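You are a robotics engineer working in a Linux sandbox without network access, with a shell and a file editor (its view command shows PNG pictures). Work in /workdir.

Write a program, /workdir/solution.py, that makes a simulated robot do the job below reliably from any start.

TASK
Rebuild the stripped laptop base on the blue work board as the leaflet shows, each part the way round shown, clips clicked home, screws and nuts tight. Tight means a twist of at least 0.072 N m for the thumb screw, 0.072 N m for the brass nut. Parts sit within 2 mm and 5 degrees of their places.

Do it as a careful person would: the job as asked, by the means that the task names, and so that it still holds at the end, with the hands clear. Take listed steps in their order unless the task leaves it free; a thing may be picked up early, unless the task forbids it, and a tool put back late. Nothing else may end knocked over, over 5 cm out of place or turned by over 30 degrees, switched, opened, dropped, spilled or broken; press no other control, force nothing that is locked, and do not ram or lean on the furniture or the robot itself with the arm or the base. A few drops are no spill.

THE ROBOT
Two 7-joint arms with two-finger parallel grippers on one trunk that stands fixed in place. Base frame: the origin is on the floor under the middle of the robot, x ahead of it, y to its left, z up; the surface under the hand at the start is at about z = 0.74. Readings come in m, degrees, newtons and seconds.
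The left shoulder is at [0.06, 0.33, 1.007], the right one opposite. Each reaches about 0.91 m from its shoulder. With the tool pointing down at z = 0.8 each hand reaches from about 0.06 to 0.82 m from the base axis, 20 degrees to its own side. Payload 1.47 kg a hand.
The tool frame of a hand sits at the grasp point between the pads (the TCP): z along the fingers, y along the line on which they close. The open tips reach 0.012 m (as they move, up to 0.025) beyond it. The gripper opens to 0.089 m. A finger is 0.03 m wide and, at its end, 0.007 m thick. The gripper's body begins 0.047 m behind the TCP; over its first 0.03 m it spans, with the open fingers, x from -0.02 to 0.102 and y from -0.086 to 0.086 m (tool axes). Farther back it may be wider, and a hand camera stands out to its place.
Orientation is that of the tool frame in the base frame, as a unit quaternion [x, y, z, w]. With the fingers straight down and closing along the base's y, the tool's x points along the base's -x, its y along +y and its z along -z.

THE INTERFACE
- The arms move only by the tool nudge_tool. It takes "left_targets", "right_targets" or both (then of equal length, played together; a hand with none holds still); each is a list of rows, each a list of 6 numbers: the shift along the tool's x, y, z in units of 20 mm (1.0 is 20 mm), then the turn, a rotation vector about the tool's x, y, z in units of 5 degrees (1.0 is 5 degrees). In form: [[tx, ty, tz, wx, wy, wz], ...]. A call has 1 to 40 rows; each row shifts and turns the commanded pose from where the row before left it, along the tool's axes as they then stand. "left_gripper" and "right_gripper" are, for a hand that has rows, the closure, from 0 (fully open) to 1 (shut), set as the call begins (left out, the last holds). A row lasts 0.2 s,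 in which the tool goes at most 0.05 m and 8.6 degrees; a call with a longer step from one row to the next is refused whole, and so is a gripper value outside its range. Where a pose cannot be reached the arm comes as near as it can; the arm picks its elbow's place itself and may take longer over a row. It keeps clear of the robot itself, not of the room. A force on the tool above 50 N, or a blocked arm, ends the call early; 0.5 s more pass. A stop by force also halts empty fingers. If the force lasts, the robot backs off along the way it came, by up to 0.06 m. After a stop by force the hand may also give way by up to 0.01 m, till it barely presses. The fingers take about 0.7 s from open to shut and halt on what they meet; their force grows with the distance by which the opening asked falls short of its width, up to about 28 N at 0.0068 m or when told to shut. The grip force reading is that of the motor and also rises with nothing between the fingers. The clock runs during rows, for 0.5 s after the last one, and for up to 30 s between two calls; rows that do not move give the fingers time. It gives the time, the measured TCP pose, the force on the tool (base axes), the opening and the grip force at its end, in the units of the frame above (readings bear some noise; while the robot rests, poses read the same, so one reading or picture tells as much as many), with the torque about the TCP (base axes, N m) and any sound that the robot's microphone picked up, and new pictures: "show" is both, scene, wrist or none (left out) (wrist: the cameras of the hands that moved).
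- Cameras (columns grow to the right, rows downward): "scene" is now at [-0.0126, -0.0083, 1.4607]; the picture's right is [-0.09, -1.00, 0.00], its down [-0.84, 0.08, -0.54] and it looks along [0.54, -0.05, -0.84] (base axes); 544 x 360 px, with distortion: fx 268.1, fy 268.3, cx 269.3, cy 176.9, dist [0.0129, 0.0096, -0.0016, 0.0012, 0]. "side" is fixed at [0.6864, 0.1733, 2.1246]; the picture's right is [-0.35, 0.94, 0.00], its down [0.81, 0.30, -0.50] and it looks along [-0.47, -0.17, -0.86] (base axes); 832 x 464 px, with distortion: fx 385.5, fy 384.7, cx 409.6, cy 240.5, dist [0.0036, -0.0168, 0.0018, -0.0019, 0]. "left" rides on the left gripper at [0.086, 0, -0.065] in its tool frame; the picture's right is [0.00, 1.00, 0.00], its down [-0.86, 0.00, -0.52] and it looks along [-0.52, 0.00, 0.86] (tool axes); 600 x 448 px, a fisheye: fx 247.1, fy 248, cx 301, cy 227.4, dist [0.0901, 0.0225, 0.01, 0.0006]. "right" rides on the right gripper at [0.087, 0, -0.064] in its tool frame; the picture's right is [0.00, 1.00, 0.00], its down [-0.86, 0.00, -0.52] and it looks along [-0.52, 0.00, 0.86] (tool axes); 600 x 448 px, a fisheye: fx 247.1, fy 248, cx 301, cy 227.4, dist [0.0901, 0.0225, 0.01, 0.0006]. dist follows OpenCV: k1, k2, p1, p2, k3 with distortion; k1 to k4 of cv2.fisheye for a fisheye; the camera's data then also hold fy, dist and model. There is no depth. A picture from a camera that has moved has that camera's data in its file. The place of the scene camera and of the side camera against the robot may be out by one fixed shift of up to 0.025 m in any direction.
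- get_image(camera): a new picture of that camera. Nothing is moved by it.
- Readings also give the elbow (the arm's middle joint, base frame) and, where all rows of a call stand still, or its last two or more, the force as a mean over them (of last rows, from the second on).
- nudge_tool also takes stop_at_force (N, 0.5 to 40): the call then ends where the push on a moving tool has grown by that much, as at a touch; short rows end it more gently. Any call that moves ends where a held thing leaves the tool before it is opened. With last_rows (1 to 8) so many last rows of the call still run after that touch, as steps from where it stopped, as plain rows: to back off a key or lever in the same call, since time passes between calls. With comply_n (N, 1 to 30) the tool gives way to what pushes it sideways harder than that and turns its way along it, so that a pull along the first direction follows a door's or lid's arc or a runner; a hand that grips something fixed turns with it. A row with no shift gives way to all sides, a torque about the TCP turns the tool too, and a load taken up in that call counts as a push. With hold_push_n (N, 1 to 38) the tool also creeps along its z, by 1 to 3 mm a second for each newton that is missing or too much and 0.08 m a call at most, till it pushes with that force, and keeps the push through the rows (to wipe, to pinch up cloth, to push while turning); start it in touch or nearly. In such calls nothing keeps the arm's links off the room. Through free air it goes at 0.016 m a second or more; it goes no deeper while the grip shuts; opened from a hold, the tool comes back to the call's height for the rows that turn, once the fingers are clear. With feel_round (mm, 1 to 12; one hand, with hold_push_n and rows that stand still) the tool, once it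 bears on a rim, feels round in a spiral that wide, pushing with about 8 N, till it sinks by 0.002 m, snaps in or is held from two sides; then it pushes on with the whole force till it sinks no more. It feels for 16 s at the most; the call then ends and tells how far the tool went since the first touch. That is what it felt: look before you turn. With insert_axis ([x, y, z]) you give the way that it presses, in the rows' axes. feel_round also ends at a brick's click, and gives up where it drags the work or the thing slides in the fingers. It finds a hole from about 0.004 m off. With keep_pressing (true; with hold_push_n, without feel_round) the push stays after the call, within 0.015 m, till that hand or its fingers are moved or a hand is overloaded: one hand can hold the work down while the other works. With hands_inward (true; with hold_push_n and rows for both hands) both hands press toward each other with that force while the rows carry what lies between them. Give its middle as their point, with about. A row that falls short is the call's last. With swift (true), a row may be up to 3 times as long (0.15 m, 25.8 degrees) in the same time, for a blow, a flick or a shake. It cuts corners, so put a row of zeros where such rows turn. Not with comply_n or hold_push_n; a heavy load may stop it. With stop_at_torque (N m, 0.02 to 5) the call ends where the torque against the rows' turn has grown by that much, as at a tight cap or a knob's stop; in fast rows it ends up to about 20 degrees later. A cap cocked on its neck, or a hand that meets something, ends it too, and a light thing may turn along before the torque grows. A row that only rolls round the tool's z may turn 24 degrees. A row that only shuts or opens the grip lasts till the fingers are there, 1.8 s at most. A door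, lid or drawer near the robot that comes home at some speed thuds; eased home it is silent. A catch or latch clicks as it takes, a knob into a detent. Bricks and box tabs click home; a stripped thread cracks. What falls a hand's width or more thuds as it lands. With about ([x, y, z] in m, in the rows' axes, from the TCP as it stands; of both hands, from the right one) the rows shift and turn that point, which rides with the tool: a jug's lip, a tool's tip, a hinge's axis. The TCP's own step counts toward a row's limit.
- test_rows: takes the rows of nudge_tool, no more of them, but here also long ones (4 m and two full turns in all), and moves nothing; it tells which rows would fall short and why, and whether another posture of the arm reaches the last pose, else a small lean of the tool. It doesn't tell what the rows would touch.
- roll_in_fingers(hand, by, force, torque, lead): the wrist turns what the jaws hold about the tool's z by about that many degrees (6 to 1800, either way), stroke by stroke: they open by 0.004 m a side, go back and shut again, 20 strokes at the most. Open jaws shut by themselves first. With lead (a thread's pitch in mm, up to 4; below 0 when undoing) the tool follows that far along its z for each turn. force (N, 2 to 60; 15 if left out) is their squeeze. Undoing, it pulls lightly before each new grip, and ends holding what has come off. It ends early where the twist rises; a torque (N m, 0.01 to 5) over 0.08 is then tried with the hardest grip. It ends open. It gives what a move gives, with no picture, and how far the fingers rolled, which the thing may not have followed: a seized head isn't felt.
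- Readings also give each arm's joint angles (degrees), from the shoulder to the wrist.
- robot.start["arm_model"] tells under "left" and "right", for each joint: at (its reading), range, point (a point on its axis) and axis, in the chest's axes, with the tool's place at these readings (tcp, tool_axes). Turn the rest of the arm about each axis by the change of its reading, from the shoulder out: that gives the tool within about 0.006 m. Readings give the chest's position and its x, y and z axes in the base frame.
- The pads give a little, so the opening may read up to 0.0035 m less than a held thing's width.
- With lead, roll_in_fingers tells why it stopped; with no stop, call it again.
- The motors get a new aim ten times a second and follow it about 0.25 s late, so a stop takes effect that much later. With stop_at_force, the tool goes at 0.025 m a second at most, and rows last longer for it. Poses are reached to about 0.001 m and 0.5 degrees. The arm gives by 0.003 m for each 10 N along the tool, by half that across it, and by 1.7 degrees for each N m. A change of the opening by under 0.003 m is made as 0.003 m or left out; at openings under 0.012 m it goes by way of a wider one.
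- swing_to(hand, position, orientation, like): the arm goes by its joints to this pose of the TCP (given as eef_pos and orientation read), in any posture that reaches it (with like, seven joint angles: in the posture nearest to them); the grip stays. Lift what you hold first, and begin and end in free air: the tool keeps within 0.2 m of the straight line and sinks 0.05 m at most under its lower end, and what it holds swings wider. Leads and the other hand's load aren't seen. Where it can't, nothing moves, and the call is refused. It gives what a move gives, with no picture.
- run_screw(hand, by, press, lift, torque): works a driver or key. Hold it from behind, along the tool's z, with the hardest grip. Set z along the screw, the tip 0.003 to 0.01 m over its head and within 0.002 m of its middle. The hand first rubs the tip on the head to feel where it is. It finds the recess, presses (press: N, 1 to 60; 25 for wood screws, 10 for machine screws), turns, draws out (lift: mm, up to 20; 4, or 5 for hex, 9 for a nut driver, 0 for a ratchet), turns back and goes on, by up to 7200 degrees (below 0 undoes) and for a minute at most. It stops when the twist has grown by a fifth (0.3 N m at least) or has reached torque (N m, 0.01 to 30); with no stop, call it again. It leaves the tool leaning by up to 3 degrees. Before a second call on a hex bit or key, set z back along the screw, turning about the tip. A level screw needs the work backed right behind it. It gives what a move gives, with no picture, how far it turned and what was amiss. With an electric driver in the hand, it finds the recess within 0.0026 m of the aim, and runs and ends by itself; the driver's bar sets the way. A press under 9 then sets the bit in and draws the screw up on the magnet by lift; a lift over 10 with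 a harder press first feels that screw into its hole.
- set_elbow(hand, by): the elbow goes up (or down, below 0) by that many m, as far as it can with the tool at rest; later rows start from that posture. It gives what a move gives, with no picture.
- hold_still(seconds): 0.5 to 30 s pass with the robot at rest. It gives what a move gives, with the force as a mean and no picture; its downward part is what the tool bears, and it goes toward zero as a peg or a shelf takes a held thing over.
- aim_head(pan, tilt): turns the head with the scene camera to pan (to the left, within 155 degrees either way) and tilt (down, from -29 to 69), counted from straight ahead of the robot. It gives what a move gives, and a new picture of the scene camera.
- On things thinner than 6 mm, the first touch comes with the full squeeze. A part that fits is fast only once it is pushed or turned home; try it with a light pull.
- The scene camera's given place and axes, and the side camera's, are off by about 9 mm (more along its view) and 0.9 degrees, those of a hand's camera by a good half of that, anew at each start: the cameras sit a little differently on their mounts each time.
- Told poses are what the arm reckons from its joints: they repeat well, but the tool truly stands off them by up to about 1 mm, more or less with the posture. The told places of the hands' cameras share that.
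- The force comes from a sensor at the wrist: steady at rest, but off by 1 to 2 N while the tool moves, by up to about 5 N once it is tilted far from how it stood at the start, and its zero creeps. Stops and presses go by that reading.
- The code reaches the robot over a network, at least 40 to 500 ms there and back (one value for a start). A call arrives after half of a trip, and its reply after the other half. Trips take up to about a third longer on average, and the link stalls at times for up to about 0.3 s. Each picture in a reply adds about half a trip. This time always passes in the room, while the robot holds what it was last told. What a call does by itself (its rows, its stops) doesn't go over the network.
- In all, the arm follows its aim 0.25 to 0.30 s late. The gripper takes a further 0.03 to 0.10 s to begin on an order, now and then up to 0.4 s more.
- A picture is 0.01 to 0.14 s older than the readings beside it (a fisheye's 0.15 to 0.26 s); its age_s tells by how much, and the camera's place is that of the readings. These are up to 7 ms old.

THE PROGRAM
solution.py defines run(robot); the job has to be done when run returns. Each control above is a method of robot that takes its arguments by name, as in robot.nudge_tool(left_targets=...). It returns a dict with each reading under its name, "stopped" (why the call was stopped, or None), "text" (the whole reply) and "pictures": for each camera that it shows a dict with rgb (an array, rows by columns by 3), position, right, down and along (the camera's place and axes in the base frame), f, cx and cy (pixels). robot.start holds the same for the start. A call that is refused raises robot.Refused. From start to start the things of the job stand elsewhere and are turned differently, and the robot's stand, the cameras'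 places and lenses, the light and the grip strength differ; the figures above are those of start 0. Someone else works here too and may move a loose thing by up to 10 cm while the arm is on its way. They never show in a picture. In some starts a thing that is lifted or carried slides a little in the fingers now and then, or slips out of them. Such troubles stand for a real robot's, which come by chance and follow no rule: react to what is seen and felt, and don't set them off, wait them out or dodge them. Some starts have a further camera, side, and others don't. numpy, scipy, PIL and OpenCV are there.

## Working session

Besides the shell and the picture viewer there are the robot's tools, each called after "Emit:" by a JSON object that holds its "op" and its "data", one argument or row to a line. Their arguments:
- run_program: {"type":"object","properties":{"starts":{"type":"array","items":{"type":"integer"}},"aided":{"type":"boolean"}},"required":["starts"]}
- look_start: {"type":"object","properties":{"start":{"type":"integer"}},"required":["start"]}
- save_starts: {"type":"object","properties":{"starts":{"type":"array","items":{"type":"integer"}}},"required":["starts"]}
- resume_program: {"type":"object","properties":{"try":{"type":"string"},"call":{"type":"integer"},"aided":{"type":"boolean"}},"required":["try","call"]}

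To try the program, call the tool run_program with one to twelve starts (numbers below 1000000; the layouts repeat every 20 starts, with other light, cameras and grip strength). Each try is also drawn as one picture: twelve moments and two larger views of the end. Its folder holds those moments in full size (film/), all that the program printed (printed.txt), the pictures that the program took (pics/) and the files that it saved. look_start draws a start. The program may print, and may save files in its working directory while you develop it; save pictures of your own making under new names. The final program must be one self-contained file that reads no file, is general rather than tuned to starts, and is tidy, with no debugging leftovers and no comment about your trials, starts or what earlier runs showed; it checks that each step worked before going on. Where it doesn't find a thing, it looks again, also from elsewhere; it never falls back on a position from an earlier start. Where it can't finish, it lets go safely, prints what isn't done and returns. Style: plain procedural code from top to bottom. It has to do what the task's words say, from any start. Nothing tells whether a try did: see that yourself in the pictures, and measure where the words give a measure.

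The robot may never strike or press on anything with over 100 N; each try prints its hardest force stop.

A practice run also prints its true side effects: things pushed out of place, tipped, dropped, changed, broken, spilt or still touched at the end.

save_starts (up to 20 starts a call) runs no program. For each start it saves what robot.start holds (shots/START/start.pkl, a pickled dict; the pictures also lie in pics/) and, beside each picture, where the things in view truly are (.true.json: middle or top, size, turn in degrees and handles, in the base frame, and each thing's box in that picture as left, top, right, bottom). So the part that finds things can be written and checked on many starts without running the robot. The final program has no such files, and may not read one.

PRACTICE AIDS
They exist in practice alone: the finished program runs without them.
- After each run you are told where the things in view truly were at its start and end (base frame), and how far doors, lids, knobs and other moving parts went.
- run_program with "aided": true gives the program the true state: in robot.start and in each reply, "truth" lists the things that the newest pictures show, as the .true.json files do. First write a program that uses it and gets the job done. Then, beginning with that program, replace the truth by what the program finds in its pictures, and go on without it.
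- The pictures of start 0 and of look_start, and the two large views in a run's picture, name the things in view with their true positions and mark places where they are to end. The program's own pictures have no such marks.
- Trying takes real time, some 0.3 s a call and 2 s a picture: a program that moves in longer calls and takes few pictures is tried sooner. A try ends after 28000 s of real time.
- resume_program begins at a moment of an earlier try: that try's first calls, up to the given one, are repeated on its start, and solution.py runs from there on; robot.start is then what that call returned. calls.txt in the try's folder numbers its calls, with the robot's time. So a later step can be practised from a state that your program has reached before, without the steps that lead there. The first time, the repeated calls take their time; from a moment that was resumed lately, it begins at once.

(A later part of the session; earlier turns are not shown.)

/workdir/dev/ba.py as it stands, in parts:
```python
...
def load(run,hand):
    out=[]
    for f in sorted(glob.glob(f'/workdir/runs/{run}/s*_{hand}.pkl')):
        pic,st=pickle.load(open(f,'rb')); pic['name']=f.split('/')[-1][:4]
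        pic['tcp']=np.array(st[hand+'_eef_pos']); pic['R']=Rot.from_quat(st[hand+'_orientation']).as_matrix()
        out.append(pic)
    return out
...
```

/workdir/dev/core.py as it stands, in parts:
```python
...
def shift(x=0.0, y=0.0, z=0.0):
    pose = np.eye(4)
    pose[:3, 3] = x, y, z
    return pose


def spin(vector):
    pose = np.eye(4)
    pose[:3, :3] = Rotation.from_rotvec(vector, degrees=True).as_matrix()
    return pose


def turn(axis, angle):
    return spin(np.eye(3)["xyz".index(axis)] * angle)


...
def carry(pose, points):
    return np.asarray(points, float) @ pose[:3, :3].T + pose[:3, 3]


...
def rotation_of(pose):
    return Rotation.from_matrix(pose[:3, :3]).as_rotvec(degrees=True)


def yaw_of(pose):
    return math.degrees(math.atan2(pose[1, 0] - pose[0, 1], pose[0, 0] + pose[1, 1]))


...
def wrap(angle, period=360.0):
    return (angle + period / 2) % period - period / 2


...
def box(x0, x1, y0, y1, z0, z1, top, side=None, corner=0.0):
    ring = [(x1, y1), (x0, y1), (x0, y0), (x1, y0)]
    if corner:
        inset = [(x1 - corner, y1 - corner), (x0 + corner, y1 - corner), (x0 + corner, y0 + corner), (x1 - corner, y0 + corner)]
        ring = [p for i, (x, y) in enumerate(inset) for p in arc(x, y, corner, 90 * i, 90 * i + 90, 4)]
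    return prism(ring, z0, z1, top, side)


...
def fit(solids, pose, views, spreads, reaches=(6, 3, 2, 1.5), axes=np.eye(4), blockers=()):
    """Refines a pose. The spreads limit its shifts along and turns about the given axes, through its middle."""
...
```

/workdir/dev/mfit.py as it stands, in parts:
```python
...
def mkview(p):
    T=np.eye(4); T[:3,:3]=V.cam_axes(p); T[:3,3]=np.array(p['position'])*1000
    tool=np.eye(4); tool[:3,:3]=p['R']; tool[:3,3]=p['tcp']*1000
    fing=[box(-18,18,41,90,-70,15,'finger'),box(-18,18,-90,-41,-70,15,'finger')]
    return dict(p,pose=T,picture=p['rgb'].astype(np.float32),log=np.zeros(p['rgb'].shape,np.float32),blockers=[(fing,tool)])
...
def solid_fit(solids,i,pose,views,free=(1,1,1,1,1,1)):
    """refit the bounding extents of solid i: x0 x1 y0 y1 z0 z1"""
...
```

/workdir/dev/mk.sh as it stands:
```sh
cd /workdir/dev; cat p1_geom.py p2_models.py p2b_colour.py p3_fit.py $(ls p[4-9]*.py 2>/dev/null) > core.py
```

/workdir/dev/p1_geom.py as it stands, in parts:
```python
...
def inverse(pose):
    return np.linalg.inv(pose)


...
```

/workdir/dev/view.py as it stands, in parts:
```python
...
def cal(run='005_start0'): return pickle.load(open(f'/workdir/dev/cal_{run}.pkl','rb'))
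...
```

View /tmp/a.png

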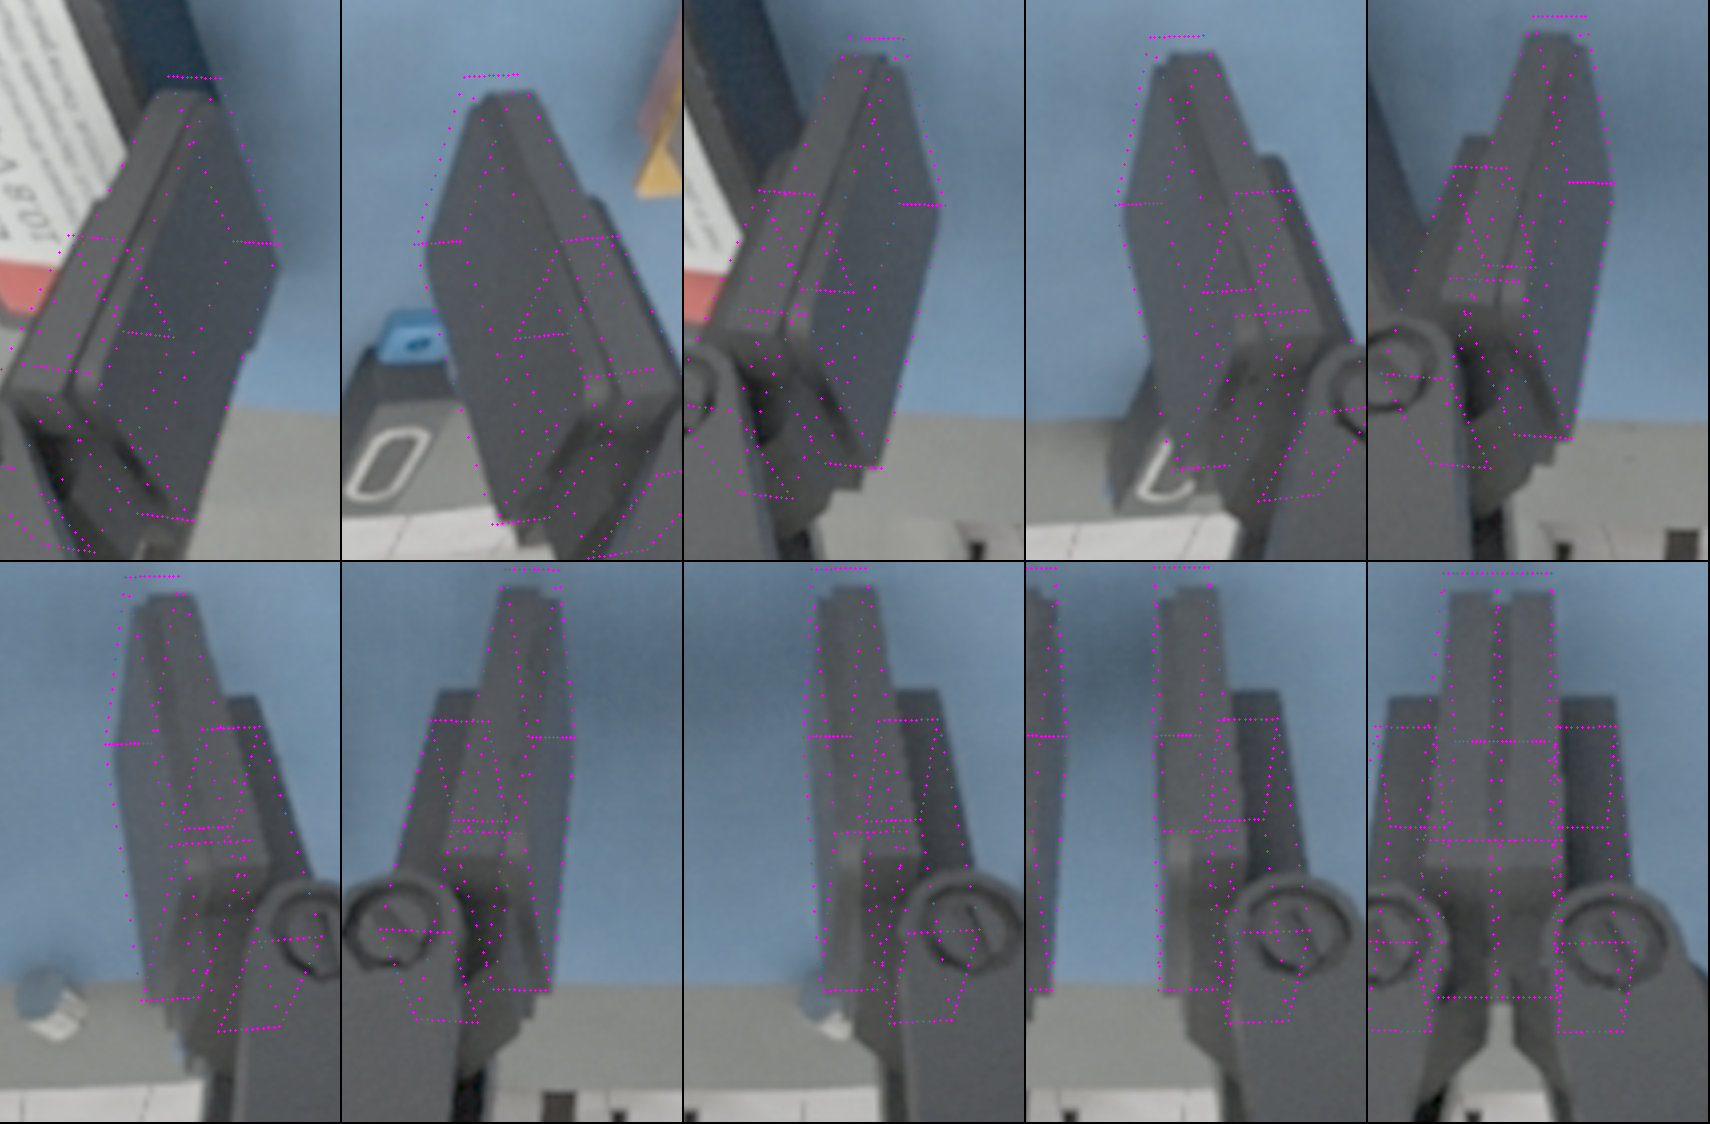

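```bash
cd /workdir/dev; cat > /tmp/m.py <<'E'
import sys,pickle; sys.path.insert(0,'/workdir/dev')
from mfit import *
import ba
np.set_printoptions(precision=2,suppress=True,linewidth=170)
def ext(gap): return 25.5-54.5+math.sqrt(54.5**2-(gap/2-8.5)**2)
def fingers(gap):
    h,t=gap/2,ext(gap)-3; out=[]
    for s in (1,-1):
        out.append(box(-15,15,*sorted([s*h,s*(h+6.5)]),t-38,t,'black'))
    return out
for run in ('005_start0','006_start0'):
  P=V.cal(run)
  for f in (247.1,None):
    Q=[mkview(p) for p in P if (p['f']==247.1 and p['cx']==301.0)==(f is not None)]
  print(run,set((round(p['f'],1),round(p['cx'],1),round(p['cy'],1)) for p in P))
  for hand in('left','right'):
    names={f.split('/')[-1][1:4] for f in V.glob.glob(f'/workdir/runs/{run}/s*_{hand}.pkl')}
    Q=[mkview(p) for p in P if p['name'][1:] in names]
    for v in Q:
        v['tool']=v['blockers'][0][1]; v['blockers']=[]
    camt=np.mean([inverse(v['tool'])@v['pose'] for v in Q],0); print(hand,len(Q),camt[:3,3])
    for v in Q: v['pose']=camt
    S=fingers(88.8)
    T,a=fit(S,np.eye(4),Q,[3,3,3,.01,.01,.01],reaches=(4,3,2,1.5,1,1)); print('   shift',T[:3,3],a)
    for i in (0,1):
        r=solid_fit(S,i,np.eye(4),Q); print('   ',r[0]+r[1],r[3])
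E
python3 /tmp/m.py
```

```text
005_start0 {(np.float64(247.1), np.float64(301.0), np.float64(227.4))}
left 39 [ 91.25   3.3  -66.22]
   shift [1.92 0.39 1.79] 0.6354385856381891
    [-13.5   15.81  44.74  52.35 -28.86  10.67] 0.17156486213728805
    [-13.78  15.65 -51.61 -44.17 -29.17  11.01] 0.1559381110374596
right 36 [ 76.32   0.57 -60.43]
   shift [1.91 0.71 1.36] 0.6806095795285898
    [-13.99  15.32  45.1   50.7  -29.06  10.3 ] 0.22471749959742332
    [-14.1   15.41 -51.53 -43.75 -29.01  10.45] 0.12441067347044744
006_start0 {(np.float64(247.1), np.float64(301.0), np.float64(227.4))}
left 34 [ 90.52   3.1  -67.25]
   shift [1.28 0.21 0.75] 0.6409957250670046
    [-13.95  15.21  44.45  52.12 -28.29   9.47] 0.17561269815706504
    [-14.17  15.18 -51.59 -44.16 -28.34   9.64] 0.16521571340497937
right 25 [ 76.13   0.16 -60.28]
   shift [1.66 0.43 1.41] 0.6755456389869627
    [-13.93  15.32  44.68  51.1  -28.58  10.14] 0.2485691158336443
    [-14.09  15.31 -51.67 -43.87 -29.08  10.24] 0.14646660271990253
```

```bash
cd /workdir/dev; python3 - <<'E'
import pickle,numpy as np
s=pickle.load(open('/workdir/shots/0/start.pkl','rb'))
for h in('left','right'):
    m=s['arm_model'][h]
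    for k,v in m.items():
        if isinstance(v,list) and isinstance(v[0],dict):
            for j in v: print(j)
        else: print(k,v)
for i in range(20):
    s=pickle.load(open(f'/workdir/shots/{i}/start.pkl','rb'))
    print(i,s['left_eef_pos'],s['right_eef_pos'],s['left_joint angles'],s['right_joint angles'],s['chest position'],list(s['pictures']),s['head pan, tilt'])
E
```

```text
at [27.37, 0.78, 6.86, 107.59, -0.1, 71.63, -145.78]
range [[-175.0, 175.0], [-116.0, 118.0], [-175.0, 175.0], [-3.0, 181.0], [-175.0, 175.0], [-95.0, 178.0], [-175.0, 175.0]]
point [[0.06, 0.33, 0.0], [0.06, 0.33, 0.0], [0.0635, 0.3282, 0.293], [0.1069, 0.2986, 0.2923], [0.3958, 0.102, 0.2579], [0.3958, 0.102, 0.2579], [0.4587, 0.0592, 0.161]]
axis [[0.0, 0.0, -1.0], [0.4597, 0.8881, 0.0], [-0.012, 0.0062, -0.9999], [0.5625, 0.8268, -0.0016], [-0.7844, 0.5343, 0.315], [0.563, 0.8265, 0.0], [-0.0001, 0.0001, 1.0]]
slides [False, False, False, False, False, False, False]
tcp [0.4587, 0.0592, 0.0112]
tool_axes [[-1.0, 0.0007, -0.0001], [0.0007, 1.0, -0.0001], [0.0001, -0.0001, -1.0]]
at [-61.6, -29.89, 41.98, 124.58, 19.84, 79.21, 152.48]
range [[-175.0, 175.0], [-116.0, 118.0], [-175.0, 175.0], [-3.0, 181.0], [-175.0, 175.0], [-95.0, 178.0], [-175.0, 175.0]]
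point [[0.06, -0.33, 0.0], [0.06, -0.33, 0.0], [-0.0095, -0.2015, 0.254], [0.0375, -0.2146, 0.2735], [0.3602, -0.353, 0.281], [0.3602, -0.353, 0.281], [0.4276, -0.3881, 0.184]]
axis [[0.0, 0.0, 1.0], [0.8796, 0.4757, 0.0], [-0.2371, 0.4384, 0.8669], [0.3781, 0.8637, -0.3334], [0.8713, -0.4537, -0.187], [0.4618, 0.887, 0.0], [0.0002, -0.0001, -1.0]]
slides [False, False, False, False, False, False, False]
tcp [0.4277, -0.3881, 0.0342]
tool_axes [[-1.0, -0.0002, -0.0002], [-0.0002, 1.0, -0.0001], [0.0002, -0.0001, -1.0]]
0 [0.4585, 0.0592, 1.0181] [0.4277, -0.3881, 1.0413] [27.4, 0.8, 6.9, 107.6, -0.1, 71.6, -145.8] [-61.6, -29.9, 42.0, 124.6, 19.8, 79.2, 152.5] [-0.0001, -0.0001, 1.0071] ['scene', 'right', 'left', 'side'] [-5.3, 57.4]
1 [0.443, 0.1347, 1.0113] [0.3568, -0.1607, 1.0897] [40.3, -9.3, -12.4, 119.4, -2.1, 69.7, -151.2] [63.7, -29.9, -25.1, 121.6, -12.3, 86.0, -137.7] [-0.0, -0.0002, 1.0072] ['scene', 'right', 'left', 'side'] [0.6, 59.1]
2 [0.4449, 0.1281, 1.011] [0.3937, -0.2439, 1.0697] [40.5, -8.3, -12.1, 118.5, -1.8, 69.6, -150.7] [75.6, -40.5, -42.7, 123.5, -26.1, 88.7, -138.8] [0.0001, -0.0001, 1.0069] ['scene', 'right', 'left', 'side'] [-0.6, 52.8]
3 [0.3911, 0.2476, 1.08] [0.3893, -0.0488, 1.0605] [46.1, -29.8, -24.0, 123.4, -11.7, 84.4, -153.9] [41.9, -9.2, -1.2, 111.5, -0.3, 77.6, -139.4] [0.0002, -0.0, 1.0069] ['scene', 'right', 'left', 'side'] [4.9, 52.9]
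4 [0.4453, 0.123, 1.0508] [0.4071, -0.2205, 1.0594] [41.1, -8.2, -11.9, 111.9, -1.7, 76.2, -150.4] [77.9, -35.7, -45.0, 122.6, -24.5, 84.8, -138.8] [0.0001, 0.0002, 1.0071] ['scene', 'right', 'left', 'side'] [4.7, 59.2]
5 [0.4014, 0.2306, 1.0669] [0.431, -0.1688, 1.0296] [36.3, -25.1, -15.9, 123.8, -6.8, 80.6, -157.0] [82.5, -24.1, -49.9, 120.9, -18.8, 76.0, -140.1] [0.0, -0.0, 1.0069] ['scene', 'right', 'left', 'side'] [3.4, 56.0]
6 [0.4541, 0.4521, 0.9854] [0.4607, -0.0426, 1.0239] [-59.4, -15.0, 38.8, 126.0, 10.3, 66.2, 154.2] [29.0, 2.9, 6.8, 104.1, -0.3, 73.0, -144.1] [-0.0001, -0.0002, 1.0072] ['scene', 'right', 'left', 'side'] [12.7, 57.7]
7 [0.3797, 0.2662, 1.0676] [0.4325, -0.1648, 0.9965] [33.7, -31.5, -16.8, 128.0, -8.7, 82.5, -159.4] [83.0, -22.3, -52.0, 125.0, -18.6, 70.2, -140.3] [-0.0, 0.0, 1.0071] ['scene', 'right', 'left', 'side'] [3.7, 53.1]
8 [0.4179, 0.3115, 1.0173] [0.3814, -0.0894, 1.0664] [63.9, -38.0, -47.5, 129.7, -27.5, 79.4, -151.3] [45.5, -15.3, -7.5, 116.2, -2.1, 78.9, -141.3] [-0.0, 0.0, 1.007] ['scene', 'right', 'left', 'side'] [-3.0, 56.1]
9 [0.4389, 0.1459, 1.0616] [0.396, -0.2402, 1.0916] [41.9, -11.6, -14.3, 113.4, -2.9, 78.0, -151.6] [76.8, -39.2, -42.2, 119.4, -25.2, 91.4, -139.0] [0.0, -0.0002, 1.0073] ['scene', 'right', 'left', 'side'] [-1.5, 56.5]
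10 [0.4365, 0.153, 1.0283] [0.4288, -0.1741, 1.0795] [39.9, -12.3, -13.4, 119.5, -3.0, 72.5, -152.2] [83.7, -25.5, -48.4, 113.5, -18.9, 84.4, -139.8] [-0.0, -0.0001, 1.0071] ['scene', 'right', 'left', 'side'] [-2.0, 52.3]
11 [0.4457, 0.1246, 1.0449] [0.4361, -0.1571, 1.0578] [41.0, -8.4, -12.0, 113.0, -1.8, 75.2, -150.4] [85.8, -22.5, -51.0, 114.9, -17.7, 80.0, -139.7] [-0.0001, 0.0, 1.0072] ['scene', 'right', 'left', 'side'] [-0.5, 59.4]
12 [0.5137, 0.3527, 0.9997] [0.4603, -0.0446, 1.0207] [88.4, -32.8, -76.1, 114.1, -32.7, 77.1, -157.0] [23.7, 2.5, 12.0, 105.2, -0.5, 72.2, -144.1] [0.0, 0.0001, 1.007] ['scene', 'right', 'left', 'side'] [11.9, 57.6]
13 [0.3791, 0.0994, 1.0608] [0.4003, -0.2313, 1.0428] [51.0, -17.1, -12.9, 118.6, -4.0, 78.1, -140.8] [76.5, -38.6, -45.0, 126.7, -26.4, 83.4, -138.4] [-0.0, 0.0001, 1.007] ['scene', 'right', 'left', 'side'] [-11.8, 58.0]
14 [0.4695, 0.2282, 1.0299] [0.4591, -0.1857, 0.9884] [74.4, -19.5, -52.7, 117.7, -15.9, 74.9, -152.4] [98.7, -30.3, -67.4, 121.9, -29.0, 73.1, -136.4] [0.0, -0.0002, 1.0072] ['scene', 'right', 'left', 'side'] [-3.8, 56.3]
15 [0.4174, 0.1999, 1.0463] [0.4308, -0.1716, 1.0467] [38.4, -20.0, -15.5, 123.2, -5.4, 76.2, -155.0] [84.5, -25.7, -50.3, 118.4, -20.2, 79.3, -139.1] [-0.0001, -0.0, 1.0071] ['scene', 'right', 'left', 'side'] [-3.3, 54.3]
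16 [0.4487, 0.1146, 0.9893] [0.4291, -0.3414, 1.0159] [26.1, -5.6, 2.8, 119.5, 0.3, 66.0, -151.1] [65.9, -40.0, -52.3, 127.9, -31.1, 80.6, -153.3] [-0.0001, 0.0001, 1.007] ['scene', 'right', 'left', 'side'] [-6.3, 52.5]
17 [0.4032, 0.2276, 1.0626] [0.4617, -0.1922, 0.9988] [36.6, -24.7, -16.0, 124.1, -6.7, 79.7, -156.8] [95.0, -27.9, -65.1, 120.8, -26.3, 73.5, -139.3] [-0.0001, -0.0001, 1.0071] ['scene', 'right', 'left', 'side'] [5.1, 54.0]
18 [0.4194, 0.1954, 1.0476] [0.4502, -0.1084, 1.0469] [94.7, -40.2, -54.6, 120.4, -31.9, 86.4, -130.2] [33.6, -6.0, -3.7, 110.5, -0.4, 75.5, -150.0] [-0.0001, 0.0001, 1.007] ['scene', 'right', 'left', 'side'] [6.7, 58.7]
19 [0.3621, 0.1504, 1.0897] [0.537, -0.2983, 0.9906] [61.2, -27.2, -23.1, 120.3, -10.5, 85.0, -138.7] [101.5, -25.9, -86.0, 111.0, -27.1, 72.8, -155.5] [0.0, -0.0001, 1.0071] ['scene', 'right', 'left', 'side'] [-7.8, 56.3]
```

```bash
cd /workdir/dev
cat > p4_robot.py <<'E'
# ---------------------------------------------------------------- moving the hands

HANDS = ("left", "right")
DOWN = np.diag([-1.0, 1.0, -1.0, 1.0])
FULL_GAP = 88.8
REACH = 712.0
STILL = [0.0] * 6

world = {}


def ask(control, **arguments):
    reply = getattr(world["robot"], control)(**arguments)
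    world["readings"].update(reply)
    return reply


def reading(hand, name):
    return np.array(world["readings"][f"{hand}_{name}"], float)


def tool_pose(hand):
    pose = shift(*1000 * reading(hand, "eef_pos"))
    pose[:3, :3] = Rotation.from_quat(reading(hand, "orientation")).as_matrix()
    return pose


def gap_of(hand):
    return 1000 * float(reading(hand, "finger_gap"))


def tip_length(gap):
    """How far the fingertips reach beyond the tool's point; they swing on an arc as they close."""
    return math.sqrt(54.5 ** 2 - (gap / 2 - 8.5) ** 2) - 29


def fingers(gap, margin=0.0):
    """The two fingers as solids in the tool's frame: pad, backing and link."""
    solids = []
    for half_width, inner, outer, behind, length in ((15, 0, 7, 0, 40), (11, 7, 14, 17, 43), (20, 3, 48, 45, 50)):
        end = tip_length(gap) - behind + margin
        for side in (1, -1):
            y0, y1 = sorted([side * (gap / 2 + inner - margin), side * (gap / 2 + outer + margin)])
            solids.append(box(-half_width - margin, half_width + margin, y0, y1, end - length, end, "black"))
    return solids


def from_shoulder(hand, point):
    """Distance and bearing of a point from a hand's shoulder, seen from above."""
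    x, y = np.array(point[:2]) - 1000 * np.array(world["readings"]["arm_model"][hand]["point"][0][:2])
    return math.hypot(x, y), math.degrees(math.atan2(y, x))


def wrist_angle(hand, pose):
    """The turn of the wrist that a pose needs, from 0 to 360; the wrist cannot pass from one end to the other."""
    return (yaw_of(pose @ DOWN) - from_shoulder(hand, pose[:3, 3])[1]) % 360


def present_wrist_angle(hand):
    joint = reading(hand, "joint angles")[6]
    by_joint = 180 + (joint if hand == "left" else -joint)
    return by_joint + wrap(wrist_angle(hand, tool_pose(hand)) - by_joint)


def upright(hand, point, wrist):
    """The tool pointing down at a point, with the wrist at the given angle."""
    return shift(*point) @ turn("z", wrist + from_shoulder(hand, point)[1]) @ DOWN


def rows_through(hand, stops, stride):
    """Rows that take a hand from where it is through the given poses, turning the way that its wrist allows."""
    poses, wrist, rows = [tool_pose(hand)], present_wrist_angle(hand), []
    for stop in stops:
        start = poses[-1]
        yaws = [yaw_of(pose @ DOWN) for pose in (start, stop)]
        leans = [rotation_of(turn("z", -yaw) @ pose @ DOWN) for yaw, pose in zip(yaws, (start, stop))]
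        swing = from_shoulder(hand, stop[:3, 3])[1] - from_shoulder(hand, start[:3, 3])[1]
        twist = wrap(yaws[1] - yaws[0])
        if abs(wrist + twist - swing - 180) > max(192, abs(wrist - 180) + 8):
            twist -= math.copysign(360, wrist + twist - swing - 180)
        wrist += twist - swing
        way = stop[:3, 3] - start[:3, 3]
        count = math.ceil(max(np.linalg.norm(way) / stride, math.hypot(twist, np.linalg.norm(leans[1] - leans[0])) / 8.2, 1))
        for share in np.arange(1, count + 1) / count:
            poses.append(shift(*start[:3, 3] + share * way) @ turn("z", yaws[0] + share * twist)
                         @ spin(leans[0] + share * (leans[1] - leans[0])) @ DOWN)
    for before, after in zip(poses, poses[1:]):
        step = inverse(before) @ after
        rows.append(np.r_[step[:3, 3] / 20, rotation_of(step) / 5].tolist())
    return rows


def closure(gap):
    return float(np.clip(1 - gap / FULL_GAP, 0, 1))


def move(paths, gaps=None, stride=45.0, rest=0, **options):
    """Takes each hand through its list of poses, then rests for some rows. Returns the last reply."""
    rows = {hand: rows_through(hand, stops, stride) for hand, stops in paths.items()}
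    count = max(len(r) for r in rows.values()) + rest
    options.update({f"{hand}_gripper": closure(gap) for hand, gap in (gaps or {}).items()})
    for first in range(0, count, 40):
        reply = ask("nudge_tool", **{f"{hand}_targets": (r + [STILL] * count)[first:min(first + 40, count)] for hand, r in rows.items()}, **options)
        if reply["stopped"]:
            break
    return reply


def set_gap(hand, gap):
    return ask("nudge_tool", **{f"{hand}_targets": [STILL], f"{hand}_gripper": closure(gap)})


def ease_posture(hand, pose):
    """Goes to a pose in free air with the elbow above the line from shoulder to hand."""
    side = 1 if hand == "left" else -1
    like = [-side * from_shoulder(hand, pose[:3, 3])[1], 5, 0, 110, 0, 65, side * (wrist_angle(hand, pose) - 180)]
    ask("swing_to", hand=hand, position=(pose[:3, 3] / 1000).tolist(), orientation=Rotation.from_matrix(pose[:3, :3]).as_quat().tolist(), like=like)


E
cat > t2.py <<'E'
import pickle, time
def keep(hands, tag):
    for h in hands:
        r = ask("get_image", camera=h)
        world["n"] += 1
        pickle.dump((r["pictures"][h], {k: v for k, v in world["readings"].items() if k not in ("pictures", "arm_model", "text", "truth")}), open(f"v{world['n']:03d}_{tag}_{h}.pkl", "wb"))
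        print(tag, h, world["readings"]["time"], tool_pose(h)[:3, 3], reading(h, "joint angles"), round(time.time() - world["t0"]))
def run(robot):
    world.update(robot=robot, readings=dict(robot.start), n=0, t0=time.time())
    pickle.dump(robot.start, open("start.pkl", "wb"))
    ox, oy = OFFS[min(range(20), key=lambda i: np.abs(np.array(LEFT0[i]) - robot.start["left_eef_pos"][:2]).sum() + np.abs(np.array(RIGHT0[i]) - robot.start["right_eef_pos"][:2]).sum())]
    base = shift(490 + ox, -80 + oy, 751)
    print(base[:3, 3])
    def looking(hand, aim, height, wrist):
        pose = upright(hand, carry(base, [aim[0], aim[1], height]), wrist)
        return pose @ shift(-40, 0, 0)
    W = {"left": 40, "right": 320}; S = {"left": 1, "right": -1}
    for h in HANDS:
        ease_posture(h, looking(h, (-150, 250 * S[h]), 200, W[h]))
    for x, y in ((-150, 250), (20, 250), (20, 400), (-150, 400)):
        move({h: [looking(h, (x, y * S[h]), 140, W[h])] for h in HANDS}, rest=1)
        keep(HANDS, "survey")
    for h in HANDS:
        move({h: [looking(h, (-150, 70 * S[h]), 140, W[h])]}, rest=1); keep([h], "survey")
        move({h: [looking(h, (-10, 0), 140, W[h])]}, rest=2); keep([h], "high")
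        for k in range(3):
            pose = upright(h, carry(base, [-20, -55, 55]), W[h] + S[h] * 85 * k)
            move({h: [pose]}, {h: 0}, rest=2); keep([h], "low")
        r = move({h: [shift(0, 0, -40) @ pose]}, stride=2, stop_at_force=4)
        print("touch", h, r["stopped"], tool_pose(h)[:3, 3], reading(h, "force"), world["readings"]["time"])
        pickle.dump(tool_pose(h), open(f"touch_{h}.pkl", "wb"))
        move({h: [shift(0, 0, 30) @ pose, looking(h, (-150, 400 * S[h]), 140, 180)]}, {h: 88})
E
python3 - <<'E'
import pickle
O={0:(0,0),1:(-50,100),11:(-50,100),2:(100,50),3:(100,200),4:(-50,150),5:(50,150),8:(50,150),12:(50,150),6:(0,200),18:(0,200),7:(100,150),9:(50,50),10:(100,100),15:(100,100),17:(100,100),13:(-50,0),14:(50,100),16:(100,0),19:(0,50)}
S=[pickle.load(open(f'/workdir/shots/{i}/start.pkl','rb')) for i in range(20)]
open('/workdir/dev/t2h.py','w').write(f"OFFS={[O[i] for i in range(20)]}\nLEFT0={[s['left_eef_pos'][:2] for s in S]}\nRIGHT0={[s['right_eef_pos'][:2] for s in S]}\n")
E
sh mk.sh; cat core.py t2h.py t2.py > ../solution.py; python3 -c "import sys; sys.path.insert(0,'/workdir'); import solution"
```

```text
(no output)
```

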